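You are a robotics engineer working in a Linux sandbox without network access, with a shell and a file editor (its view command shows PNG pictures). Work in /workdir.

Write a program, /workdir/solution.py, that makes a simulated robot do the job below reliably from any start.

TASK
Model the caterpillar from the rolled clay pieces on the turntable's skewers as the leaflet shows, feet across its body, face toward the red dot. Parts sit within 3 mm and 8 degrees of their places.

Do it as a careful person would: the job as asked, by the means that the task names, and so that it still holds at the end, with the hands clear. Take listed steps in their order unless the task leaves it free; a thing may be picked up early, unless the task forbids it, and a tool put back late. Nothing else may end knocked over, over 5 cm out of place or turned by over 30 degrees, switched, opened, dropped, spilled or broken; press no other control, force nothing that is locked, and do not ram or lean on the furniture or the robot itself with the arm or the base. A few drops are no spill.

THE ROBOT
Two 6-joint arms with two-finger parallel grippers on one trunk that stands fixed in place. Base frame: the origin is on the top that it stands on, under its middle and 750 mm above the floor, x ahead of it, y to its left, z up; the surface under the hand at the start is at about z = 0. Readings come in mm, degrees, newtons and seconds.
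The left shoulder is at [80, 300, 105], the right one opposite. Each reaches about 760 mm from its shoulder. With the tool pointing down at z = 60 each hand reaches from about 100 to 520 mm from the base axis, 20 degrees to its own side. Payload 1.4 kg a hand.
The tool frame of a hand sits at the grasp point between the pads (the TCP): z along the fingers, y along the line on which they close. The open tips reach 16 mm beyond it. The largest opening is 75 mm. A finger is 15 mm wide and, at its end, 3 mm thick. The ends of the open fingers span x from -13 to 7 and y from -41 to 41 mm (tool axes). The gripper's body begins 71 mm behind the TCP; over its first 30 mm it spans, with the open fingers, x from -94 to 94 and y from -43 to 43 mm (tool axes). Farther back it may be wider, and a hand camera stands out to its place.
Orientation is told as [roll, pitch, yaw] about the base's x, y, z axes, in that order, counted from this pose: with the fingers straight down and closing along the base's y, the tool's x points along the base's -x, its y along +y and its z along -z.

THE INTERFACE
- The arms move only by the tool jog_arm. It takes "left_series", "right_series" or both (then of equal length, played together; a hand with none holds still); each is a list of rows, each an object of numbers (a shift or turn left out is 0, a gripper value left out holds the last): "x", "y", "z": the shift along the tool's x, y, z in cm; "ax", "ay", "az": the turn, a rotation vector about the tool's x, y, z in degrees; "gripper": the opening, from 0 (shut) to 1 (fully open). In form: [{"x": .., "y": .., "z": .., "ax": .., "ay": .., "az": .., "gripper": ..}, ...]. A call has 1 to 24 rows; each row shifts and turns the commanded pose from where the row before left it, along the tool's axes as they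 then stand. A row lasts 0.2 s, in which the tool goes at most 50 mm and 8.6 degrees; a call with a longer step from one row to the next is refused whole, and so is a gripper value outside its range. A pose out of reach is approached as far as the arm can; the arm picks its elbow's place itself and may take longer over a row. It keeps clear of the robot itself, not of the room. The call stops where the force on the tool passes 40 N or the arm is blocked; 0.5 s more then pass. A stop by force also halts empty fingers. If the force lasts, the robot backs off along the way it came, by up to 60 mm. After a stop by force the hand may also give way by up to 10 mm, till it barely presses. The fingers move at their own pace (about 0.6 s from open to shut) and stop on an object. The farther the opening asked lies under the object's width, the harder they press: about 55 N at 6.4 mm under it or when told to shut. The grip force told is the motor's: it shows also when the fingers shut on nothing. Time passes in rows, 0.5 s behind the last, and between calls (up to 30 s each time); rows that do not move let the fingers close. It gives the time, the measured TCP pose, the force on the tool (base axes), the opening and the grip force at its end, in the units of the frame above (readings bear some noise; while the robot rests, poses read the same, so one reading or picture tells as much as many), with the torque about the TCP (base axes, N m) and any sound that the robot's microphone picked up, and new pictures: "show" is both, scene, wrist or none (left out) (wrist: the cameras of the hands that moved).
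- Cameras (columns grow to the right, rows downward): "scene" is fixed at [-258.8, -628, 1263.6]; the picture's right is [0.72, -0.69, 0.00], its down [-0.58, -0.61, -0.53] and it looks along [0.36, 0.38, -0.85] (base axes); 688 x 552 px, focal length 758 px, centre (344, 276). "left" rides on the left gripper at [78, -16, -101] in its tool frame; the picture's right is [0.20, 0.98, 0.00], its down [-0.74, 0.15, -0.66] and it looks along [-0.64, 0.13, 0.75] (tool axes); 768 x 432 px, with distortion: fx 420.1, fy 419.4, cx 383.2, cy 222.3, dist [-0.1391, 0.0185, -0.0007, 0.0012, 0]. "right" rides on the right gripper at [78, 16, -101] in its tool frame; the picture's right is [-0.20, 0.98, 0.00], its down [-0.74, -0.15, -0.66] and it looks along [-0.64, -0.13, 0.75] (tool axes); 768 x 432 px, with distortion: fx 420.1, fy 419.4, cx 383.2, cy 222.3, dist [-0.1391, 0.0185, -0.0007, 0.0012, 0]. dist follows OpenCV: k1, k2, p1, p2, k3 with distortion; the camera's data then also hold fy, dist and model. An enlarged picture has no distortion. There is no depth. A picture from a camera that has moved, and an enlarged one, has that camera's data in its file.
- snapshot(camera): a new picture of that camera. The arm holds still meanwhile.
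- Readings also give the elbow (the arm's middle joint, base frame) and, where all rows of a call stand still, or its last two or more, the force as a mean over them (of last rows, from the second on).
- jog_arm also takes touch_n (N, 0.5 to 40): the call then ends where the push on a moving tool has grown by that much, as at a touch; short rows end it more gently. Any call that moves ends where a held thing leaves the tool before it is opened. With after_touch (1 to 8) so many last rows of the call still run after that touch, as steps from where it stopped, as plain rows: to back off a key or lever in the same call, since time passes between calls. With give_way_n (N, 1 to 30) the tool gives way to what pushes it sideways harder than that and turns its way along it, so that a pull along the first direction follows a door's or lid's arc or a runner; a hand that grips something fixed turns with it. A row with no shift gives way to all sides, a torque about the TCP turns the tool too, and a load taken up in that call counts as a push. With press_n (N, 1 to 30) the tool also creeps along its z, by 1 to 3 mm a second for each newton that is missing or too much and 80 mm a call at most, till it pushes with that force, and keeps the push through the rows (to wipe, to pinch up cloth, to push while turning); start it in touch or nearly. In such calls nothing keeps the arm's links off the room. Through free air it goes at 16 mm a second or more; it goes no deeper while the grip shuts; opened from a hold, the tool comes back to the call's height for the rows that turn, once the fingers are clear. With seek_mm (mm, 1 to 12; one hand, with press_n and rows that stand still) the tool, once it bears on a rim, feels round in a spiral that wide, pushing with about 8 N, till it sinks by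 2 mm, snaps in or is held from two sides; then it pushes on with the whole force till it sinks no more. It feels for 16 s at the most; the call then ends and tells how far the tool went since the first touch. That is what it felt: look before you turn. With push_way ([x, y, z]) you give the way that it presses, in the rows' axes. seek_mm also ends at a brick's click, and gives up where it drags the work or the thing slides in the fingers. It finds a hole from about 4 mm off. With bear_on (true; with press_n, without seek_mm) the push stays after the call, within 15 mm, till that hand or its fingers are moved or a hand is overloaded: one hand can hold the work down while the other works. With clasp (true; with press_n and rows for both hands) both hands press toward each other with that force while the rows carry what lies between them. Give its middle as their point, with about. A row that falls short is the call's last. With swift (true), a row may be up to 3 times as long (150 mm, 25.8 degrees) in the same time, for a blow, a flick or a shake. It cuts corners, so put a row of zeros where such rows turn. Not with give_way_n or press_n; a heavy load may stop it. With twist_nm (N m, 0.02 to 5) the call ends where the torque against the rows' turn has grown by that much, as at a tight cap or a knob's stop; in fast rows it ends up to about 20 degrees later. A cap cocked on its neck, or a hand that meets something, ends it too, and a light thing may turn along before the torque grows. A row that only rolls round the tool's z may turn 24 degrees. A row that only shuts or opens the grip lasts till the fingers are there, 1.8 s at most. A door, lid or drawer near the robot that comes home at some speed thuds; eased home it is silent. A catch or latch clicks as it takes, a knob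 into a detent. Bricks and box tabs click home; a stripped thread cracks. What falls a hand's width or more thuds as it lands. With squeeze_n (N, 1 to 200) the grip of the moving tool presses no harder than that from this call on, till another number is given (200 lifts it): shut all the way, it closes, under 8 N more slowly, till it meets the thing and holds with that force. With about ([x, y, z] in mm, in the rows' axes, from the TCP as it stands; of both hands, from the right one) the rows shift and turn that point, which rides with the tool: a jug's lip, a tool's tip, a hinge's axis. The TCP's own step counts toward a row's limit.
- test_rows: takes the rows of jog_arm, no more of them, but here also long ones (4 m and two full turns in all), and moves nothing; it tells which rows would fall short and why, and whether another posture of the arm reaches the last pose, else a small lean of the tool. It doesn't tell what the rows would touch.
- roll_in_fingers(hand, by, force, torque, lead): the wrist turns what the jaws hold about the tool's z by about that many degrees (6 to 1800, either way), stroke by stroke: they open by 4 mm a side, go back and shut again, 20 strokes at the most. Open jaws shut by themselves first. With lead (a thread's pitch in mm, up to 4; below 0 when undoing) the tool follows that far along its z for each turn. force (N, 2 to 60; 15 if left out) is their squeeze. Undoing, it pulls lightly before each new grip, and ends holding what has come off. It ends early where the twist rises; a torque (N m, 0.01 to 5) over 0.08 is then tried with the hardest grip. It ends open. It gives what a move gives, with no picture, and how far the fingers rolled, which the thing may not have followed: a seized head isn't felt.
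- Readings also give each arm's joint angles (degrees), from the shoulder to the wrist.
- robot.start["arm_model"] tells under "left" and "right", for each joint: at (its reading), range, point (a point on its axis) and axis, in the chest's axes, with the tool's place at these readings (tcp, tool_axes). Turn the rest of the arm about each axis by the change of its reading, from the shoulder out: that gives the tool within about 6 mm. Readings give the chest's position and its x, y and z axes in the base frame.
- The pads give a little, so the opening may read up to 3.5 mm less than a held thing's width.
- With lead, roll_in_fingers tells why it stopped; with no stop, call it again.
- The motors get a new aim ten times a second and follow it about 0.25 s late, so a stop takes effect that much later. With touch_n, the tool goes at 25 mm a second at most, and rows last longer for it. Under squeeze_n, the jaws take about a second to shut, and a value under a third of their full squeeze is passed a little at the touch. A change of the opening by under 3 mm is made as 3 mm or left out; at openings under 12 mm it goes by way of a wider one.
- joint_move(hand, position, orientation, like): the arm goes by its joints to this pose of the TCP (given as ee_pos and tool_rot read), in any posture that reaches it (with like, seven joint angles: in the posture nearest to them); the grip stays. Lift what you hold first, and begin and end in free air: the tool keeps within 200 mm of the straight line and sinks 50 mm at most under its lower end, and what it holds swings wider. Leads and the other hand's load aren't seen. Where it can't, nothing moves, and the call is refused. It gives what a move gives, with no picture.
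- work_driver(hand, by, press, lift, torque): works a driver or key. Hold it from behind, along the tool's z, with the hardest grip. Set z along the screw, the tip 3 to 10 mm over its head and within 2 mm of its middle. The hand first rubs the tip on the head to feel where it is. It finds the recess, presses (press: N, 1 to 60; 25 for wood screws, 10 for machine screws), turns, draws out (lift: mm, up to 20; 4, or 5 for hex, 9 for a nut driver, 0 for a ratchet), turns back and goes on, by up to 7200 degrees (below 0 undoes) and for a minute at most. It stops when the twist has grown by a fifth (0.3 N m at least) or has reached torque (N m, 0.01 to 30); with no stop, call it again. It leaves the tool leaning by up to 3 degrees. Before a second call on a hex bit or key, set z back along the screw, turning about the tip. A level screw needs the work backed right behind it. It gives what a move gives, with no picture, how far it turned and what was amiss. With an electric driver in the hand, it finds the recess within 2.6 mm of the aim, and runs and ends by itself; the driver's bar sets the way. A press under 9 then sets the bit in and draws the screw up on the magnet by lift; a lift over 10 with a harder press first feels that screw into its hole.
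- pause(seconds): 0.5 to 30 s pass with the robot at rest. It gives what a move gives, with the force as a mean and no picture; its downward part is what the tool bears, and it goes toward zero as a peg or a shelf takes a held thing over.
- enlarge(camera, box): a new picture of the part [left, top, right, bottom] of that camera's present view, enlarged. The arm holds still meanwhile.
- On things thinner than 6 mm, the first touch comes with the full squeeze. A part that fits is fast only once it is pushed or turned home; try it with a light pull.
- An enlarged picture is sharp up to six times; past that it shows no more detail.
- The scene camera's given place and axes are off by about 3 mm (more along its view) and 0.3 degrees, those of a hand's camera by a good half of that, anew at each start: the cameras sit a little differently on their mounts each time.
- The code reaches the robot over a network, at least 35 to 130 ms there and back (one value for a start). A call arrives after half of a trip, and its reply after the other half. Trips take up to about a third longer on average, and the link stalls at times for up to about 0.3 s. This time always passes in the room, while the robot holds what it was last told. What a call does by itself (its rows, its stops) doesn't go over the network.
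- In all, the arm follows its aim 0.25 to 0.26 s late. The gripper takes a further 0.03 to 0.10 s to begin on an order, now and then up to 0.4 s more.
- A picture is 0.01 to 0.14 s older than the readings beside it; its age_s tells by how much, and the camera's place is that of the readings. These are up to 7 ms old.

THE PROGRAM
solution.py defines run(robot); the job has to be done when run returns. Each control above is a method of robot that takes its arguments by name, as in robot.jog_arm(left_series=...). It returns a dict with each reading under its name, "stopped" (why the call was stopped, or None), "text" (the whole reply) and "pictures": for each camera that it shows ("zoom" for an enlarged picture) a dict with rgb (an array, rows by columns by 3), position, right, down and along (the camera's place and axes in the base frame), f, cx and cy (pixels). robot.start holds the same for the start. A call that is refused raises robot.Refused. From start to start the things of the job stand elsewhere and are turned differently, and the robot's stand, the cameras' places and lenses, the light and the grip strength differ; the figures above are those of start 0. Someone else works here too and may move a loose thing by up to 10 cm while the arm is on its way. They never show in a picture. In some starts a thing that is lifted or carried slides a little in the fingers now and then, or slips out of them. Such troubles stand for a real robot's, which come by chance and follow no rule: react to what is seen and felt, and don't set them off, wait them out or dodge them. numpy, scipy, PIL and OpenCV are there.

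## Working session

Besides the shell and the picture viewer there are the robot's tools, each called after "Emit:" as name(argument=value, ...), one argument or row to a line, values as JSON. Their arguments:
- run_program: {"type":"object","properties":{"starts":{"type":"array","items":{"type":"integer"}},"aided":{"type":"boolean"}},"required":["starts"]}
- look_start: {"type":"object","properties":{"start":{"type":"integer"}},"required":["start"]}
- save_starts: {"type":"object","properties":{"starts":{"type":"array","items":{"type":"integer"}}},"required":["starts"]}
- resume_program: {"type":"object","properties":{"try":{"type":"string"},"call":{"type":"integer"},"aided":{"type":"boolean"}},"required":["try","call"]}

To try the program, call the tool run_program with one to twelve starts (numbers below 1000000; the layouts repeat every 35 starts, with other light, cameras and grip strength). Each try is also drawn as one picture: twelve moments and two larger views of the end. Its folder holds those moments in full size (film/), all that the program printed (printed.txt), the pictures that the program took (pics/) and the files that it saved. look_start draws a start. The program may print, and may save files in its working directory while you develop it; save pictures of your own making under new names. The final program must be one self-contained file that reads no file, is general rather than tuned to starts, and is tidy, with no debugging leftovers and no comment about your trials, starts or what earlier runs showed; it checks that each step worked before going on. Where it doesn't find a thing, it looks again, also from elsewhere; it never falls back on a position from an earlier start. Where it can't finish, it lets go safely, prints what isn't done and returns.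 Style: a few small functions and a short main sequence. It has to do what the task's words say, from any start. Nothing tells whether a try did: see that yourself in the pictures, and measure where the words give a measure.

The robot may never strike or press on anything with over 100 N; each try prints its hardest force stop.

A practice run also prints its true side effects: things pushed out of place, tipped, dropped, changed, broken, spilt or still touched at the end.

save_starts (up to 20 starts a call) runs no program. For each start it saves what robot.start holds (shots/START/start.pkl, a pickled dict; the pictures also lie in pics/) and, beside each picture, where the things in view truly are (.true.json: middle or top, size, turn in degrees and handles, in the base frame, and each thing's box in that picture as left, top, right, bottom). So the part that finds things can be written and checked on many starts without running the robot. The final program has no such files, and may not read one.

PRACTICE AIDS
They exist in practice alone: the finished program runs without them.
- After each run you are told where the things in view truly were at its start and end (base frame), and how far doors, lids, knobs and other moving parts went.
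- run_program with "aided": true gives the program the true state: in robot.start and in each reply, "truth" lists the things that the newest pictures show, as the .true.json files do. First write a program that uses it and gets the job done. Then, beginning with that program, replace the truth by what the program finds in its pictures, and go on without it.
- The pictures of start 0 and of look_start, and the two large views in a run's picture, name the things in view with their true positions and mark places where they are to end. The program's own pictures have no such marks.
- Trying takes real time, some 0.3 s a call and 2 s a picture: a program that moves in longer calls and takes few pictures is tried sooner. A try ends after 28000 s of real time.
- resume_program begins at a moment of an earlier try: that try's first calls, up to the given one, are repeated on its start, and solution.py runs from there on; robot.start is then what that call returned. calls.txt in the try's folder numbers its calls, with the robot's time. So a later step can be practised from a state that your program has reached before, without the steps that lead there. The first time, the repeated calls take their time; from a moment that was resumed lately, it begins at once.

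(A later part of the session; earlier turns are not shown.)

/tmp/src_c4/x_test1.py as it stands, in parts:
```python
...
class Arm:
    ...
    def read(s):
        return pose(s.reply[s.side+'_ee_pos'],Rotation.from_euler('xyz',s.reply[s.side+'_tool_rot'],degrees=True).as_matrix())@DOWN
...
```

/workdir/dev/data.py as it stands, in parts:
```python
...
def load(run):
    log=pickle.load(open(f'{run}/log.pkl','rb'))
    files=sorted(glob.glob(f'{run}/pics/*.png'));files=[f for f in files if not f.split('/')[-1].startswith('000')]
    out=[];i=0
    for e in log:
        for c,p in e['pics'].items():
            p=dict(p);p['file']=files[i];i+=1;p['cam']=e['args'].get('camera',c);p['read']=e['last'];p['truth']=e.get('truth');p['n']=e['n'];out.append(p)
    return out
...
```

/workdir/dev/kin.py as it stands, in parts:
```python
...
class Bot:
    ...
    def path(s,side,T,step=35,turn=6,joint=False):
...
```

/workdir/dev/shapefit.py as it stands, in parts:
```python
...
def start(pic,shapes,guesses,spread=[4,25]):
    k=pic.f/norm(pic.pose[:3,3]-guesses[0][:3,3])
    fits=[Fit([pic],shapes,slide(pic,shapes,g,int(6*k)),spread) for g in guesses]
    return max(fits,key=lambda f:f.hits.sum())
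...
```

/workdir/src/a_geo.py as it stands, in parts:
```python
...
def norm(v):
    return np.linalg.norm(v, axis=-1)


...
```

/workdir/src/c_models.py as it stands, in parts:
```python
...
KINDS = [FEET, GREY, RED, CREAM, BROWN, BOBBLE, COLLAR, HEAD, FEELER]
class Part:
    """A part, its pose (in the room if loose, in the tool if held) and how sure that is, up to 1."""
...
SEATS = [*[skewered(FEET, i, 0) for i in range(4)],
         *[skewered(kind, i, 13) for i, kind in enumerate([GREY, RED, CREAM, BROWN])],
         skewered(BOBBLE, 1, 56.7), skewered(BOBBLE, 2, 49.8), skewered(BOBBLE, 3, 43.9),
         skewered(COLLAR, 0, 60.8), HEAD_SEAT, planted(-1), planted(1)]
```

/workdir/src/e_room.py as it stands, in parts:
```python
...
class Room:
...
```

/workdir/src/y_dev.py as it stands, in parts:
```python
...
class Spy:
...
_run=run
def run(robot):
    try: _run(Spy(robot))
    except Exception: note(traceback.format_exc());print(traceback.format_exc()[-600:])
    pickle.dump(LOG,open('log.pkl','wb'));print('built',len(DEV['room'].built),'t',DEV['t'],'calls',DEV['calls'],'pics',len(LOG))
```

```bash
cd /workdir && awk '/put_on feeler DONE/{f=1} f' runs/015_start14/dev.txt | grep -E "inspect feeler|TROUBLE|straighten|DONE|measure_load|best_grasp|straight 0.[89]" | head -75 | cut -c1-180
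```

```text
[723 t998 v235] put_on feeler DONE cpu 169 rss 382
[727 t1002 v238]    inspect feeler q0.98 m0 at [ 379.  -176.4  188.2] tilt 6 moved [-0.2 -3.   0.3] 5.7 true [372.0, -186.0, 174.0] 6 -16.0
[727 t1002 v238] inspect feeler False [ 2.9 -0.3  0.3  0.9  5.7  0.1]
[727 t1002 v238] best_grasp feeler 0.0 right pitch -65 slant 2 17.0
[738 t1017 v240]    measure_load feeler q1.00 m0 at [ 379.6 -175.5  190.3] tilt 13 moved [-0.2 -0.3 -0. ] 0.9 true [372.0, -186.0, 174.0] 7 -15.0
[742 t1024 v242]       straight 0.8 2 err [ 0.3  0.7 -0. ] 0.4deg F [-0.3  0.3 -0.2] 15.5
[744 t1026 v242] straighten done
[748 t1031 v245]    inspect feeler q0.98 m0 at [ 382.  -173.7  188.8] tilt 1 moved [ 2.8 -0.4  0.7] 1.3 true [374.0, -185.0, 174.0] 7 -15.0
[748 t1031 v245] inspect feeler False [0.5 2.8 0.7 0.6 1.1 0.3]
[748 t1031 v245] best_grasp feeler 0.0 right pitch -50 slant 1 17.0
[759 t1044 v247]    measure_load feeler q1.00 m0 at [ 384.5 -176.6  189.6] tilt 4 moved [ 1.  -0.6 -0.3] 4.0 true [374.0, -185.0, 174.0] 7 -16.0
[765 t1048 v249]       straight 0.8 4 err [ 0.1 -0.5  0.3] 0.2deg F [-0.2 -0.1 -0.3] 15.8
[767 t1051 v249] straighten done
[771 t1054 v252]    inspect feeler q0.98 m0 at [ 382.1 -177.2  188.6] tilt 5 moved [ 2.8 -2.8  0.6] 4.8 true [373.0, -186.0, 174.0] 9 -16.0
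[771 t1054 v252] inspect feeler False [ 2.9  2.7  0.6  1.   4.7 -0. ]
[771 t1054 v252] best_grasp feeler 0.0 right pitch -33 slant 4 17.0
[778 t1064 v254]    measure_load feeler q1.00 m0 at [ 382.9 -175.6  188.7] tilt 9 moved [0.1 0.1 0.2] 1.1 true [374.0, -186.0, 174.0] 10 -15.0
[786 t1070 v256]       straight 0.8 6 err [ 0.9 -0.  -0. ] 0.2deg F [-0.2  0.3  0.5] 15.8
[788 t1072 v256] straighten done
[792 t1076 v259]    inspect feeler q1.00 m0 at [ 381.6 -175.1  189.2] tilt 1 moved [ 2.7 -0.6  0.7] 0.9 true [372.0, -185.0, 174.0] 7 -16.0
[792 t1076 v259] inspect feeler False [0.7 2.6 0.7 0.7 0.5 0. ]
[792 t1076 v259] best_grasp feeler 0.0 right pitch -31 slant 0 17.0
[803 t1089 v261]    measure_load feeler q0.98 m0 at [ 382.2 -172.5  188.9] tilt 1 moved [1.3 0.5 0.1] 1.0 true [373.0, -184.0, 174.0] 8 -17.0
[809 t1093 v263]       straight 0.8 4 err [-0.4 -0.1  0.3] 0.3deg F [ 0.3 -0.1  0.4] 15.5
[811 t1096 v263] straighten done
[815 t1099 v266]    inspect feeler q0.98 m0 at [ 381.1 -175.6  188.9] tilt 1 moved [ 2.7 -0.7  0.6] 0.9 true [372.0, -185.0, 174.0] 7 -16.0
[815 t1099 v266] inspect feeler False [ 0.8  2.7  0.6  0.5  0.8 -0.1]
[815 t1099 v266] best_grasp feeler 0.0 right pitch -61 slant 1 17.0
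[827 t1114 v268]    measure_load feeler q0.91 m0 at [ 381.4 -173.4  190.2] tilt 5 moved [0.  0.1 0.9] 1.6 true [372.0, -185.0, 174.0] 6 -16.0
[831 t1119 v270]       straight 0.8 2 err [-0.4  0.1  0.6] 0.2deg F [-0.1 -0.6  0.3] 15.8
[833 t1121 v270] straighten done
[837 t1125 v273]    inspect feeler q1.00 m0 at [ 380.4 -177.4  188.5] tilt 4 moved [ 1.9 -2.3  0.6] 4.2 true [372.0, -186.0, 174.0] 7 -15.0
[837 t1125 v273] inspect feeler False [2.4 1.8 0.6 1.3 4.1 0.3]
[840 t1128 v275] best_grasp head 0.0 right pitch -49 slant 0 52.0
[854 t1144 v277]    measure_load head q0.94 m2 at [ 380.4 -187.4  143.2] tilt 1 moved [ 0.2 -0.  -0.3] 0.9 true [372.0, -197.0, 143.0] 0 -85.0
[856 t1145 v278]       straight 0.8 1 err [ 0.2 -0.3  0.1] 0.8deg F [ 0.2 -0.4  0.1] 49.1
[858 t1147 v278] straighten done
[865 t1156 v283]    inspect feeler q0.96 m0 at [ 380.  -177.8  186.5] tilt 6 moved [ 2.8 -3.1  0.5] 6.0 true [374.0, -187.0, 174.0] 10 -15.0
[865 t1156 v283] inspect feeler False [3.2 2.7 0.5 0.7 5.9 0.1]
[868 t1160 v285] best_grasp feeler 33.5 right pitch 2 slant 0 17.0
[882 t1177 v287]    measure_load feeler q0.86 m0 at [ 335.9 -407.1   60.2] tilt 81 moved [ 0.  -0.2 -0.6] 0.6 true [313.0, -426.0, 58.0] 81 -45.0
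[890 t1193 v289] best_grasp feeler 12.3 right pitch -20 slant -0 17.0
[902 t1208 v291]    measure_load feeler q0.98 m0 at [ 276.7 -556.9   60.4] tilt 81 moved [0.6 0.3 0.6] 0.9 true [272.0, -559.0, 57.0] 81 104.0
[904 t1214 v292]    measure_load feeler q1.00 m0 at [ 378.2 -202.   241.4] tilt 1 moved [ 0.  -0.1  0.3] 1.1 true [371.0, -213.0, 227.0] 2 -16.0
[909 t1217 v295]    measure_load feeler q0.81 m0 at [ 379.4 -198.4  211.3] tilt 2 moved [ 0.  -0.   0.1] 0.4 true [373.0, -210.0, 197.0] 2 -16.0
[921 t1226 v296]    measure_load feeler q1.00 m0 at [ 378.1 -199.6  196.3] tilt 6 moved [-0.  -0.   0.1] 3.8 true [371.0, -210.0, 182.0] 2 -16.0
[926 t1231 v296]       straight 0.9 5 err [-0.   0.3  0.4] 0.2deg F [ 0.7 -0.1 -0.8] 16.0
[928 t1233 v296] put_on feeler DONE cpu 214 rss 382
[932 t1237 v299]    inspect feeler q0.98 m0 at [ 379.6 -196.4  188.6] tilt 5 moved [-0.7  2.8  0.4] 5.4 true [374.0, -187.0, 174.0] 10 -14.0
[932 t1237 v299] inspect feeler False [-2.8 -0.6  0.4  1.6 -5.2  0.1]
[932 t1237 v299] best_grasp feeler 0.9 right pitch 55 slant 3 17.0
[940 t1248 v301]    measure_load feeler q1.00 m0 at [ 379.4 -196.7  189.3] tilt 9 moved [0.4 1.1 0.3] 1.2 true [374.0, -187.0, 174.0] 10 -14.0
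[946 t1252 v303]       straight 0.8 4 err [-0.5  0.2  0.5] 0.4deg F [0.4 0.7 0.1] 16.0
[948 t1254 v303] straighten done
[952 t1259 v306]    inspect feeler q0.98 m0 at [ 380.  -204.9  188.1] tilt 9 moved [-0.5 -5.  -0. ] 9.0 true [372.0, -213.0, 174.0] 9 -15.0
[952 t1259 v306] inspect feeler False [ 5.  -0.7  0.   1.8  8.8  0.2]
[952 t1259 v306] best_grasp feeler 0.2 right pitch -68 slant 3 17.0
[964 t1275 v308]    measure_load feeler q1.00 m0 at [ 379.1 -202.4  190. ] tilt 15 moved [ 0.2  0.8 -0.1] 0.8 true [372.0, -213.0, 174.0] 10 -14.0
[969 t1284 v310]       straight 0.8 3 err [ 0.4 -0.2 -0. ] 0.2deg F [-1.   0.  -1.2] 15.5
[971 t1286 v310] straighten done
[975 t1290 v313]    inspect feeler q1.00 m0 at [ 382.6 -196.1  188.2] tilt 5 moved [2.7 3.3 0.3] 5.7 true [374.0, -187.0, 174.0] 10 -17.0
[975 t1290 v313] inspect feeler False [-3.2  2.8  0.3  1.2 -5.6  0.3]
[975 t1290 v313] best_grasp feeler 1.5 right pitch 65 slant 2 17.0
[986 t1304 v315]    measure_load feeler q0.93 m0 at [ 382.9 -197.6  188.5] tilt 15 moved [ 0.1 -0.4  0. ] 10.0 true [375.0, -188.0, 174.0] 10 -17.0
[988 t1304 v317] sight_seat TROUBLE Trouble the head cannot be made out ['sight_seat']
[990 t1307 v317] straighten TROUBLE Trouble the head cannot be made out ['straighten', 'sight_seat']
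[990 t1307 v317] verify TROUBLE Trouble the head cannot be made out ['verify', 'straighten', 'sight_seat']
[1026 t1365 v334]    inspect feeler q1.00 m0 at [ 381.9 -197.9  188.1] tilt 7 moved [2.7 3.4 0.2] 6.9 true [373.0, -187.0, 174.0] 9 -16.0
[1026 t1365 v334] inspect feeler False [-3.3  2.8  0.2  0.9 -6.9 -0.2]
[1026 t1365 v334] best_grasp feeler 1.8 right pitch 64 slant 3 17.0
[1031 t1378 v335] best_grasp feeler 0.8 right pitch -70 slant -11 17.0
[1035 t1386 v336] best_grasp feeler 2.0 right pitch -80 slant -0 17.0
[1047 t1398 v338]    measure_load feeler q1.00 m0 at [ 381.1 -196.1  190. ] tilt 3 moved [-0.3 -0.  -0.4] 2.6 true [374.0, -187.0, 174.0] 10 -16.0
[1050 t1403 v340]       straight 0.8 1 err [ 0.6 -0.3  0.3] 0.6deg F [0.7 0.1 0.4] 15.8
[1052 t1406 v340] straighten done
```

```bash
cd /workdir && grep -n -B22 -m1 "put_on feeler DONE" runs/015_start14/dev.txt | cut -c1-170; ls shots | tr '\n' ' '; python3 - <<'E'
s=open('/workdir/src/y_dev.py').read()
s=s.replace("def run(robot):\n","def run(robot):\n    pickle.dump(robot.start,open('start.pkl','wb'))\n")
s+='''def resumed(robot,run,index):
    import glob,os
    run=glob.glob(f'/workdir/runs/{run}')[0];L=pickle.load(open(run+'/log.pkl','rb'));e=L[index]
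    class R: start=pickle.load(open(run+'/start.pkl' if os.path.exists(run+'/start.pkl') else f"/workdir/shots/{run.split('start')[1]}/start.pkl",'rb'))
    room=Room(R);K={k.name:k for k in KINDS};spy=Spy(robot)
    room.turntable,room.board,room.leaflet=e['turntable'],e['board'],e['leaflet'];room.built=SEATS[:e['built']];room.faults=dict.fromkeys(room.built,0)
    room.loose=[Part(K[k],T,s) for k,T,s in e['loose']];room.unseen=np.zeros((0,3))
    for a,er in zip(room.arms,e['errors']):
        a.errors,a.robot,a.reply=er,spy,robot.start;a.cast=[x['cast'] for x in L if x['side']==a.side][-1]
        if a.side==e['side']: room.busy=a;a.load=e['load'] and Part(K[e['load'][0]],e['load'][1])
    return room
def truth(name,near):
    return min([t for t in DEV['truth'] if name in t['name']],key=lambda t:norm(np.subtract(t['centre'],near)))
'''
open('/workdir/src/y_dev.py','w').write(s)
E
```

```text
331-[686 t951 v224]       straight 2 1 err [ 1.2 -0.3 -1.3] 0.4deg F [-1.2 -1.  -1.4] 50.2
332-[688 t954 v224] put_on head DONE cpu 161 rss 382
333-[690 t956 v225] sight_turntable [-1.2  0.9  0.4 -0.  -0.  -0. ]
334-[691 t956 v226]    inspect head q0.93 m4 at [ 379.7 -185.9  141. ] tilt 0 moved [ 0.9  0.2 -1.1] 0.7 true [372.0, -197.0, 143.0] 0 -89.0
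335-[691 t956 v226] inspect head True [-0.2  0.9 -1.1 -0.2  0.2  0.7]
336-[694 t962 v228]    examine feeler q0.93 m0 at [ 454.4 -575.    19.5] tilt 77 moved [0.4 1.  1.1] 77.4 true [452.0, -584.0, 16.0] 81 96.0
337-[694 t962 v228] best_grasp feeler 5.7 right pitch -17 slant 0 17.0
338-[697 t970 v229]    approach feeler q1.00 m0 at [ 455.6 -573.7   21.3] tilt 81 moved [1.1 1.4 1.3] 4.0 true [452.0, -584.0, 16.0] 81 96.0
339-[701 t974 v229]       straight 2 4 err [ 1.   0.1 -0.1] 0.3deg F [ 1.5 -0.6 -0.4] 27.1
340-[703 t976 v229]       straight 1 2 err [-0.8  0.4 -0.1] 0.1deg F [ 0.  -0.1  0. ] 27.1
341-[706 t980 v230]    measure_load feeler q1.00 m0 at [ 456.7 -571.5   60.1] tilt 81 moved [1.4 0.3 1.3] 1.1 true [452.0, -582.0, 56.0] 81 95.0
342-[706 t980 v230] best_seating pitch 64 slant 0 2.0
343-[706 t980 v230] best_seating pitch 64 slant 0 2.0
344-[708 t986 v231]    measure_load feeler q0.91 m0 at [ 378.9 -177.3  240. ] tilt 1 moved [ 0.  -0.1  0.2] 1.1 true [373.0, -189.0, 224.0] 1 -16.0
345-[709 t986 v232] sight_turntable [-2.   1.3  1.3  0.1  0.1  0.1]
346-[710 t986 v233]    sight_seat head q0.98 m2 at [ 378.7 -185.7  142.8] tilt 0 moved [-0.2 -0.1 -0.4] 0.1 true [372.0, -197.0, 143.0] 0 -89.0
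347-[711 t988 v233]       straight 1.5 1 err [-0.4  0.9  1. ] 0.2deg F [ 0.1 -0.7  0.4] 16.0
348-[712 t988 v234]    measure_load feeler q0.98 m0 at [ 377.8 -173.7  212.9] tilt 2 moved [ 0.   0.1 -0.1] 0.7 true [372.0, -185.0, 199.0] 2 -16.0
349-[715 t991 v234]       straight 0.7 3 err [-0.1  0.2 -0.6] 0.3deg F [-0.2  0.7 -0.2] 16.0
350-[716 t992 v234]       straight 1.5 1 err [1.2 0.2 0.4] 0.3deg F [ 0.4 -0.4  0.5] 16.0
351-[717 t992 v235]    measure_load feeler q1.00 m0 at [ 379.3 -174.5  196.7] tilt 7 moved [-0.  -0.1  0.1] 5.1 true [373.0, -185.0, 182.0] 2 -16.0
352-[721 t996 v235]       straight 0.9 4 err [ 0.1  0.3 -0.4] 0.2deg F [-0.1  0.5  0.1] 16.0
353:[723 t998 v235] put_on feeler DONE cpu 169 rss 382
0 1 10 11 12 13 14 15 16 17 18 19 2 20 21 22 23 24 25 26 27 28 29 3 30 31 32 33 34 4 5 6 7 8 9 
```

```bash
cd /workdir && ls && cat mk.sh && wc -l src/* && cat src/a_geo.py src/b_vision.py src/c_models.py
```

```text
dev
mk.sh
pics
runs
shots
solution.py
src
start0
viz
#!/bin/sh
cd /workdir
if [ "$1" = final ]; then cat src/[a-w]_*.py > solution.py; else cat src/[a-w]_*.py src/y_dev.py > solution.py; fi
python3 -c "import ast;ast.parse(open('solution.py').read())"; wc -l solution.py
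  127 src/a_geo.py
  167 src/b_vision.py
  158 src/c_models.py
  141 src/d_arm.py
  140 src/e_room.py
   78 src/f_find.py
  185 src/g_survey.py
  132 src/h_plan.py
  308 src/i_task.py
   84 src/y_dev.py
 1520 total
"""Model the clay caterpillar on the turntable's skewers.

The hand cameras do all the seeing: models of the things are fitted to the edges in their pictures. Views of the
turntable first teach each arm how its readings are off. Then each part in the leaflet's order is found, taken (and
regripped if it lies the wrong way), threaded on and inspected. The steps are at the end of this file.
"""
from contextlib import suppress
from copy import copy

import cv2
import numpy as np
from scipy.spatial import ConvexHull
from scipy.spatial.transform import Rotation

# ---------------------------------------------------------------- geometry
# Lengths are mm and angles degrees; a pose is a 4 x 4 matrix, or a stack of them.

X, Y, Z = np.eye(3)
DICE = np.random.default_rng(0)


def norm(v):
    return np.linalg.norm(v, axis=-1)


def unit(v):
    return v / (norm(v)[..., None] + 1e-12)


def pose(place=(0, 0, 0), axes=np.eye(3)):
    T = np.zeros(np.broadcast_shapes(np.shape(place)[:-1], np.shape(axes)[:-2]) + (4, 4))
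    T[..., :3, :3], T[..., :3, 3], T[..., 3, 3] = axes, place, 1
    return T


def twist(v):
    """The pose for a shift and a rotation vector, six numbers."""
    v = np.asarray(v, float)
    axes = Rotation.from_rotvec(np.radians(v[..., 3:]).reshape(-1, 3)).as_matrix()
    return pose(v[..., :3], axes.reshape(v.shape[:-1] + (3, 3)))


def untwist(T):
    turns = Rotation.from_matrix(T[..., :3, :3].reshape(-1, 3, 3)).as_rotvec(degrees=True)
    return np.concatenate([T[..., :3, 3], turns.reshape(T.shape[:-2] + (3,))], -1)


def turn(axis, by):
    return twist(np.multiply.outer(by, np.r_[0, 0, 0, axis]))


def inv(T):
    axes = T[..., :3, :3].swapaxes(-1, -2)
    return pose(-(axes @ T[..., :3, 3:])[..., 0], axes)


def apply(T, points):
    points = np.asarray(points, float)
    moved = np.atleast_2d(points) @ T[..., :3, :3].swapaxes(-1, -2) + T[..., None, :3, 3]
    return moved[..., 0, :] if points.ndim == 1 else moved


def grid(*ranges):
    return np.stack(np.meshgrid(*ranges, indexing='ij'), -1).reshape(-1, len(ranges))


def angle(a, b):
    return np.degrees(np.arccos(np.clip((unit(a) * unit(b)).sum(-1), -1, 1)))


def gap(A, B):
    """Distance and angle between two poses."""
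    v = untwist(inv(A) @ B)
    return norm(v[..., :3]), norm(v[..., 3:])


# ---------------------------------------------------------------- kinematics

DOWN = turn(Y, 180)
TOOL = DOWN @ pose([44, 0, 166.4])
BASES = {'left': pose([60, 300, 105]), 'right': pose([60, -300, 105])}
LINKS = [((0, 0, 0), Z, 0), ((20, 0, 0), Y, 0), ((0, 0, 264), Y, 90),
         ((245, 0, 60), Y, 90), ((0, 0, -74), X, 0), ((0, 0, 0), Z, 0)]
LOWEST = np.array([-148, -88, 2, -88, -88, -118])
HIGHEST = np.array([148, 118, 175, 88, 88, 118])


def link_poses(base, q):
    poses = []
    for i, (offset, axis, zero) in enumerate(LINKS):
        base = base @ pose(offset) @ turn(axis, q[..., i] - zero)
        poses.append(base)
    return poses


def forward(base, q):
    return link_poses(base, q)[-1] @ TOOL


def backward(base, T):
    """The joint angles for tool poses; out of reach, the elbow lies beyond its limit."""
    wrist = inv(base) @ T @ inv(TOOL)
    x, y, z = np.moveaxis(wrist[..., :3, 3], -1, 0)
    yaw = np.degrees(np.arctan2(y, x))
    wrist = turn(Z, -yaw) @ wrist
    side = -np.degrees(np.arcsin(np.clip(wrist[..., 1, 2], -1, 1)))
    pitch = np.arctan2(wrist[..., 0, 2], wrist[..., 2, 2])
    out, up = np.hypot(x, y) - 20 + 74 * np.sin(pitch), z + 74 * np.cos(pitch)
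    bend = np.arccos(np.clip((out ** 2 + up ** 2 - 264 ** 2 - 252.24 ** 2) / (2 * 264 * 252.24), -1, 1))
    shoulder = np.degrees(np.arctan2(out, up) - np.arctan2(252.24 * np.sin(bend), 264 + 252.24 * np.cos(bend)))
    elbow = np.where(bend > 0.2, np.degrees(bend) + 13.76, -90)
    wrist = turn(X, -side) @ turn(Y, -np.degrees(pitch)) @ wrist
    roll = np.degrees(np.arctan2(wrist[..., 1, 0], wrist[..., 0, 0]))
    return np.stack([yaw, shoulder, elbow, np.degrees(pitch) + 180 - shoulder - elbow, side, roll], -1)


def joint_room(q):
    return np.minimum(q - LOWEST, HIGHEST - q).min(-1)


def gravity_torques(q):
    links = link_poses(pose(), q)
    masses = [(1, 1.3, (0, 0, 132)), (2, 1.0, (122, 0, 30)), (4, 0.45, (0, 0, 0)), (5, 1.0, (0, 0, -50))]
    return np.stack([
        sum((np.cross(apply(links[k], at) - links[j][..., :3, 3], -9.81e-3 * kg * Z)
             * (links[j][..., :3, :3] @ LINKS[j][1])).sum(-1) for k, kg, at in masses if k >= j)
        for j in range(6)], -1)


# ---------------------------------------------------------------- fitting models to pictures

def lathe(profile, at=(0, 0, 0), count=48):
    """The points of (radius, height) rings round the z axis."""
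    a = np.arange(count) * 2 * np.pi / count
    return np.vstack([np.c_[r * np.cos(a), r * np.sin(a), np.full(count, z)] for r, z in profile]) + at


def oval(radius, half_height, floor=-np.inf):
    return [(radius * np.cos(a), max(floor, half_height * np.sin(a)))
            for a in np.linspace(-np.pi / 2, np.pi / 2, 33)]


BEARINGS = np.vstack([lathe([(np.cos(a), np.sin(a)) for a in np.radians([-60, -30, 0, 30, 60])], count=16), Z, -Z])


class Shape:
    """A convex solid, or a flat mark that shows only from the side it is facing."""

    def __init__(self, points, spacing=1.4, facing=None):
        self.points, self.spacing, self.facing = np.asarray(points, float), spacing, facing
        self.faces = BEARINGS
        if facing is None and len(points) <= 64:
            self.faces = unit(np.unique(ConvexHull(points).equations[:, :3].round(4), axis=0))
        self.extent = (self.points @ self.faces.T).max(0)

    def hides(self, eye, points, margin=0):
        along = (points - eye) @ self.faces.T + 1e-9
        t = (self.extent + margin - self.faces @ eye) / along
        return np.where(along < 0, t, 0).max(1) < np.where(along > 0, t, 1).min(1).clip(max=1)

    def distance(self, points):
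        """A lower bound of the distance from the solid."""
        away = norm(points - points.clip(self.points.min(0), self.points.max(0)))
        near = away < 70
        beyond = (points[near] @ self.faces.T - self.extent).max(-1)
        away[near] = np.where(beyond > 0, np.maximum(away[near], beyond), beyond)
        return away


def sample(image, pixels, how=cv2.INTER_LINEAR):
    count = pixels.size // 2
    rows = np.resize(np.float32(pixels), (count // 512 + 1, 512, 2))
    values = cv2.remap(image, rows, None, how, borderMode=cv2.BORDER_REPLICATE)
    return values.reshape(-1, *image.shape[2:])[:count].reshape(pixels.shape[:-1] + image.shape[2:])


class Picture:
    def __init__(self, shot, place, blockers=(), cast=0):
        self.rgb, self.pose, self.blockers = shot['rgb'], place, list(blockers)
        self.f, self.centre = shot['f'], np.array([shot['cx'], shot['cy']])
        blurred = cv2.GaussianBlur(np.float32(self.rgb) / 255, (0, 0), 0.8 if self.f < 600 else 1.2)
        self.lab = cv2.cvtColor(blurred, cv2.COLOR_RGB2Lab)
        self.grain = 0.15 + np.median(norm(self.lab[2::4, ::4] - self.lab[:-2:4, ::4]))
        ratios = -np.diff(np.log(cv2.GaussianBlur(np.float32(self.rgb), (0, 0), 1.5) + 3))
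        self.tints = np.float32(np.dstack([ratios, self.lab[..., 0] / 200]) - cast)  # log R/G, log G/B, lightness

    def behind(self, shapes, T):
        """The same picture, with what these solids cover taken as hidden."""
        other = copy(self)
        other.blockers = self.blockers + [(shapes, T)]
        return other

    def pixels(self, points):
        seen = apply(inv(self.pose), points)
        return seen[..., :2] / np.maximum(seen[..., 2:], 1) * self.f + self.centre

    def rays(self, pixels):
        flat = (pixels - self.centre) / self.f
        return unit(np.concatenate([flat, np.ones_like(flat[..., :1])], -1)) @ self.pose[:3, :3].T

    def shows(self, points):
        pixels = self.pixels(points)
        shown = ((pixels > 3) & (pixels < np.array(self.rgb.shape[1::-1]) - 4)).all(-1)
        for shapes, T in self.blockers:
            for shape in shapes:
                shown &= ~shape.hides(apply(inv(T), self.pose[:3, 3]), apply(inv(T), points), 1)
        return shown

    def scale(self, point):
        return self.f / norm(point - self.pose[:3, 3])

    def contrast(self, pixels, normals, reach):
        """The change of colour along short lines through the pixels."""
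        steps = np.arange(-reach - 1, reach + 1.1, 0.5)
        colours = sample(self.lab, pixels[:, None] + normals[:, None] * steps[:, None], cv2.INTER_CUBIC)
        return steps[2:-2], norm(colours[:, 4:] - colours[:, :-4])


def outline(picture, shapes, T):
    """Visible points on the model's contours, their outward normals in the picture and their shapes' numbers."""
    eye, rows = apply(inv(T), picture.pose[:3, 3]), [np.zeros((0, 6))]
    for i, shape in enumerate(shapes):
        if shape.facing is not None and unit(eye - shape.points.mean(0)) @ shape.facing < 0.3:
            continue
        pixels = picture.pixels(apply(T, shape.points))
        hull = cv2.convexHull(np.float32(pixels), returnPoints=False)[:, 0]
        hull = np.r_[hull, hull[0]]
        sides = np.diff(pixels[hull], axis=0)
        way = np.r_[0, np.cumsum(norm(sides) + 1e-9)]
        at = np.arange(0.01, way[-1], shape.spacing * min(picture.scale(apply(T, shape.points[0])), 50))
        points = np.transpose([np.interp(at, way, c) for c in shape.points[hull].T])
        normals = unit(sides)[np.searchsorted(way, at) - 1][:, ::-1] * [1, -1]
        shown = picture.shows(apply(T, points))
        for other in shapes:
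            if other is not shape and other.facing is None:
                shown &= ~other.hides(eye, points, 0 if shape.facing is None else -3.5)
        rows.append(np.c_[points, normals, np.full(len(at), i)][shown])
    rows = np.vstack(rows)
    return rows[:, :3], rows[:, 3:5], rows[:, 5].astype(int)


def nearest_edges(picture, pixels, normals, reach):
    steps, change = picture.contrast(pixels, normals, reach)
    before, middle, after = change[:, :-2], change[:, 1:-1], change[:, 2:]
    peaks = middle * ((middle >= before) & (middle > after))
    best = np.arange(len(pixels)), np.argmax(peaks / (peaks + 12) * np.exp(-(steps[1:-1] / reach) ** 2), 1)
    fine = 0.25 * (before - after)[best] / np.minimum((before + after - 2 * middle)[best], -1e-6)
    sharpness = (peaks[best] - np.percentile(change, 30, 1)).clip(min=0) / picture.grain
    return pixels + normals * (steps[1:-1][best[1]] + fine.clip(-0.5, 0.5))[:, None], sharpness


def slide(picture, shapes, T, reach):
    """Shift the model across the view, by up to so many pixels, to where it best meets edges."""
    points, normals, _ = outline(picture, shapes, T)
    if len(points) < 10:
        return T
    steps, change = picture.contrast(picture.pixels(apply(T, points)), normals, reach * 1.5)
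    shifts = grid(*[np.arange(-reach, reach + 1)] * 2)
    index = np.rint((shifts @ normals.T - steps[0]) * 2).astype(int).clip(0, len(steps) - 1)
    best = shifts[np.argmax((change / (change + 10))[np.arange(len(points)), index].sum(1))]
    depth = apply(inv(picture.pose) @ T, points.mean(0))[2]
    return pose(picture.pose[:3, :2] @ best * depth / picture.f) @ T


class Fit:
    """The pose at which a model's contours lie on the edges of some pictures, near a first guess."""

    def __init__(self, pictures, shapes, guess, spread, reaches=(12, 8, 5, 3, 3), start=None):
        self.pose, prior = guess if start is None else start, np.diag(1 / np.repeat(spread, 6 // len(spread)) ** 2.0)
        self.certainty, self.hits, self.numbers = prior, np.zeros(0, bool), np.zeros(0, int)
        for reach in reaches:
            contours = [(picture, *outline(picture, shapes, self.pose)) for picture in pictures]
            matches = [(picture, points, normals, numbers,
                        *nearest_edges(picture, picture.pixels(apply(self.pose, points)), normals, reach))
                       for picture, points, normals, numbers in contours if len(points)]
            for scale in reach / np.arange(3, 7) if matches else ():
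                slopes, misses, strength, self.numbers = map(np.concatenate, zip(*[self.misses(*m) for m in matches]))
                weights = strength / (strength + 4) / (1 + (misses / scale) ** 2) ** 2 / (2 * scale) ** 2
                self.certainty = slopes.T @ (slopes * weights[:, None]) + prior
                pull = slopes.T @ (weights * misses) - prior @ untwist(inv(guess) @ self.pose)
                self.pose = self.pose @ twist(np.linalg.solve(self.certainty, pull))
                self.hits = (abs(misses) < reach / 3) & (strength > 1.5)
        self.marks = sum(self.hits[self.numbers == i].sum() > max(9, 0.65 * np.sum(self.numbers == i))
                         for i, shape in enumerate(shapes) if shape.facing is not None)
        self.score = self.hits.sum() - 0.45 * len(self.hits)
        self.quality = self.hits.sum() / max(len(self.hits), 25)

    def misses(self, picture, points, normals, numbers, edges, strength):
        relative = inv(picture.pose) @ self.pose
        seen = apply(relative, points)
        flat = seen[:, :2] / seen[:, 2:]
        slopes = np.c_[normals, -(normals * flat).sum(1)] * picture.f / seen[:, 2:] @ relative[:3, :3]
        return (np.c_[slopes, np.radians(np.cross(points, slopes))],
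                ((edges - flat * picture.f - picture.centre) * normals).sum(1), strength, numbers)


# ---------------------------------------------------------------- the things
# Shapes serve for seeing them; beads, rows of (x, y, z, radius), for keeping clear of them.

def chain(start, end, radius, count):
    return np.c_[np.linspace(start, end, count), np.full(count, radius)]


def carry(T, beads):
    moved = apply(T, beads[:, :3])
    return np.concatenate([moved, np.broadcast_to(beads[:, 3:], moved.shape[:-1] + (1,))], -1)


def ring(radius, at, facing, spacing=1):
    return Shape(lathe([(radius, 0)], at), spacing, facing)


FINGER = np.array([(16, -5, 3), (-12, -29, 7), (-33, -46, 14), (-62, -94, 22)])  # z, back edge's x, thickness
HAND_BEADS = np.vstack([chain((-44, 0, -100), (-44, 0, -200), 34, 4), chain((-10, 0, -122), (60, 0, -114), 16, 4),
                        chain((88, -17, -110), (88, 17, -110), 20, 2), chain((-85, -25, -100), (-85, 25, -100), 16, 3)])


def hand_shapes(width):
    sections = [grid([back, 7], [width / 2, width / 2 + thick], [z]) for z, back, thick in FINGER]
    fingers = [Shape(np.vstack(pair) * [1, side, 1]) for pair in zip(sections, sections[1:]) for side in (1, -1)]
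    return fingers + [Shape(grid([-94, 9], np.array([-1, 1]) * max(56, width / 2 + 25), [-62, -95]))]


def hand_corners(width):
    z = np.array([16, 11, 5, -3, -12, -33, -62, -95])
    backs, thicks = (np.interp(-z, -FINGER[:, 0], FINGER[:, i]) for i in (1, 2))
    return np.vstack([grid([back, (back + 7) / 2, 7], np.outer([1, -1], [width / 2, width / 2 + thick]).ravel(), [h],
                           [(16 - h) / 20]) for h, back, thick in zip(z, backs, thicks)])


BOARD_TOP, TURNTABLE_TOP = 10, 46
WOOD = np.array([0.24, 0.39, 0.29])
DOT = np.array([0, -91.9, 0.2])
SKEWERS = np.array([(-57.7, -3.7, 92), (-7.7, 6.3, 66.9), (37.1, 2.2, 60.6), (75, -7.9, 54.6)])
TURNTABLE = [Shape(lathe([(111.2, -0.4)], count=360), 4, Z), ring(7.9, DOT, Z, 2.2),
             *[Shape(lathe([(2.35, 0), (2.35, h - 3), (1, h)], (x, y, 0), 24), 1.6) for x, y, h in SKEWERS]]
TURNTABLE_SOLID = Shape(lathe([(115, 0), (115, -36)], count=16))
SKEWER_BEADS = np.vstack([chain((x, y, 2), (x, y, h - 2), 2.6, int(h / 5)) for x, y, h in SKEWERS])
HOLDERS = [(29, -275, 0), (29, -335, 0)]
HOLDER_BEADS = np.vstack([np.c_[lathe([(6.5, 19.5)], at, 8), np.full(8, 5.5)] for at in HOLDERS])
BOARD = [Shape(grid([-160, 160], [-400, 400], [BOARD_TOP]), 10, Z),
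         *[ring(radius, np.add(at, 24 * Z), Z, 2) for at in HOLDERS for radius in (3, 11)]]
BOARD_SOLID = Shape(grid([-160, 160], [-400, 400], [0, BOARD_TOP]))
LEAFLET = [Shape([(0, -210, 0), (0, 210, 0), (145, 210, 265), (145, -210, 265)], 8, unit(np.array([-265, 0, 145])))]
LEAFLET_SOLID = Shape(np.vstack([grid([0, 193], [-210, 210], [0]), grid([138, 150], [-210, 210], [265])]))
WALL_SOLID = Shape(grid([205, 400], [-1500, 1500], [0, 1500]))
MAST_SOLIDS = [Shape(lathe([(49, 0), (49, 40), (44, 75)], count=16)),
               Shape(np.vstack([lathe([(26, 60)], count=12), lathe([(26, 600)], (-180, 0, 0), 12)]))]


class Kind:
    """A sort of part. Its origin is where the fingers pinch it, and its z axis runs up the hole."""

    def __init__(self, name, tint, foot, shapes, beads, tip_room, period=15):
        self.name, self.tint, self.foot, self.shapes, self.period = name, np.array(tint), foot, shapes, period
        self.beads = np.array(beads, float)
        self.radius = (norm(self.beads[:, :3]) + self.beads[:, 3]).max()
        self.girth, self.tip_room = min(self.radius, 2.5 * self.beads[0, 3]), tip_room
        self.solids = [shape for shape in shapes if shape.facing is None]
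        self.skin = np.vstack([shape.points[::3] for shape in self.solids])
        marks = [(shape.points.mean(0), shape) for shape in shapes if shape.facing is not None]
        self.circles = np.array([[*bead, 0, 0, 0] for bead in self.beads]
                                + [[*at, norm(shape.points - at).max(), *shape.facing] for at, shape in marks])

    def height(self, poses):
        """How far the part reaches below its origin."""
        return -(poses[..., 2, :3] @ self.skin.T).min(-1)

    def difference(self, A, B):
        """The angle between two attitudes, but for spins that make no odds."""
        spin = angle(A[..., :3, 1], B[..., :3, 1]) + self.period / 2
        return np.maximum(angle(A[..., :3, 2], B[..., :3, 2]), abs(spin % self.period - self.period / 2))


def funnel(height):
    way = np.sign(height)
    return [ring(5.05, (0, 0, height), way * Z), ring(3, (0, 0, height - 2 * way), way * Z)]


def top_hole(radius, x=0):
    rim = lathe([(3, 0)], (x, 0, 0))
    rim[:, 2] = np.sqrt(radius ** 2 - norm(rim) ** 2)
    return Shape(rim, 0.8, unit(rim.mean(0)))


def eyeball(azimuth):
    T = turn(Z, azimuth) @ turn(X, 70.5)
    return Shape(apply(T, lathe(oval(4.45, 2.6, 0), (0, 0, 25.1), 24)), 1, unit(T[:3, 2] + Z / 7))


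def ball(name, tint, radius, foot, marks, tip_room=8, period=15):
    shapes = [Shape(lathe(oval(radius, radius, -foot)), radius / 10), *funnel(-foot), *marks]
    return Kind(name, tint, foot, shapes, [(0, 0, 0, radius)], tip_room, period)


GREY = ball('grey ball', (0.09, 0.13, 0.37), 25, 23.1, [top_hole(25)])
RED = ball('red ball', (0.57, 0.3, 0.28), 23, 21.1, [top_hole(23)])
CREAM = ball('cream ball', (0.05, 0.15, 0.45), 20, 17.2, [top_hole(20)])
BROWN = ball('brown ball', (0.34, 0.24, 0.22), 17, 14.4, [top_hole(17)])
BOBBLE = ball('bobble', (0.23, 0.87, 0.38), 10.5, 7.8, [], 3.5)
HEAD = ball('head', (-0.13, 0.51, 0.36), 26, 24, [top_hole(26, 12.5), top_hole(26, -12.5), eyeball(25), eyeball(-25)], 8, 360)
COLLAR = Kind('collar', (-0.49, -0.17, 0.31), 5.5,
              [Shape(lathe([(14.5 + r, z) for r, z in oval(5.5, 5.5)]), 2), *funnel(5.5), *funnel(-5.5)],
              np.c_[lathe([(14.5, 0)], count=12), np.full(12, 5.5)], 2.5)
FEET = Kind('feet', (0.02, -0.02, 0.2), 6.5,
            [Shape(lathe([(9.4, 6.5), (9.8, 6.1), (9.8, -6.1), (9.4, -6.5)])), ring(9.6, (0, 0, 6.5), Z, 3),
             ring(3, (0, 0, 6.5), Z), ring(9.6, (0, 0, -6.5), -Z, 3), *funnel(-6.5),
             *[Shape(lathe(oval(9.45, 7.45, -5.45), (0, y, -1.05))) for y in (17.45, -17.45)],
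             *[ring(6.45, (0, y, -6.5), -Z, 2) for y in (17.45, -17.45)]],
            [(0, 17.5, -1, 9), (0, 0, 0, 9.8), (0, -17.5, -1, 9)], 3.5, 180)
FEELER = Kind('feeler', (0.75, 0.19, 0.27), 37.9,
              [Shape(lathe(oval(8.4, 8.4))), Shape(lathe([(2.45, -7), (2.45, -34.9), (1, -37.9)]), 0.8)],
              np.vstack([[(0, 0, 0, 8.4)], chain((0, 0, -13), (0, 0, -35.3), 2.45, 6)]), 4.5)
KINDS = [FEET, GREY, RED, CREAM, BROWN, BOBBLE, COLLAR, HEAD, FEELER]


class Part:
    """A part, its pose (in the room if loose, in the tool if held) and how sure that is, up to 1."""

    def __init__(self, kind, place, score=1):
        self.kind, self.pose, self.score = kind, place, score

    def examined(self):
        return self.score == 1

    def beads(self):
        return carry(self.pose, self.kind.beads if self.examined() else np.array([[0, 0, 0, self.kind.girth]]))


class Seat(Part):
    """Where a part belongs on the turntable, by how much it is then threaded on, and how it is best let go."""

    def __init__(self, kind, place, depth, lean=0):
        super().__init__(kind, pose(place))
        self.depth, self.lean = depth, pose(-kind.foot * Z) @ turn(Y, lean) @ pose(kind.foot * Z)


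def skewered(kind, skewer, bottom):
    x, y, tip = SKEWERS[skewer]
    return Seat(kind, (x, y, bottom + kind.foot), tip - bottom)


def planted(side):
    """A feeler is loose in its hole, so it is leant inward, where the higher rim holds it more upright."""
    return Seat(FEELER, (SKEWERS[0, 0] + 12.5 * side, SKEWERS[0, 1], 142.6), 14.5, -2.1 * side)


HEAD_SEAT = skewered(HEAD, 0, 71.8)
SEATS = [*[skewered(FEET, i, 0) for i in range(4)],
         *[skewered(kind, i, 13) for i, kind in enumerate([GREY, RED, CREAM, BROWN])],
         skewered(BOBBLE, 1, 56.7), skewered(BOBBLE, 2, 49.8), skewered(BOBBLE, 3, 43.9),
         skewered(COLLAR, 0, 60.8), HEAD_SEAT, planted(-1), planted(1)]
```

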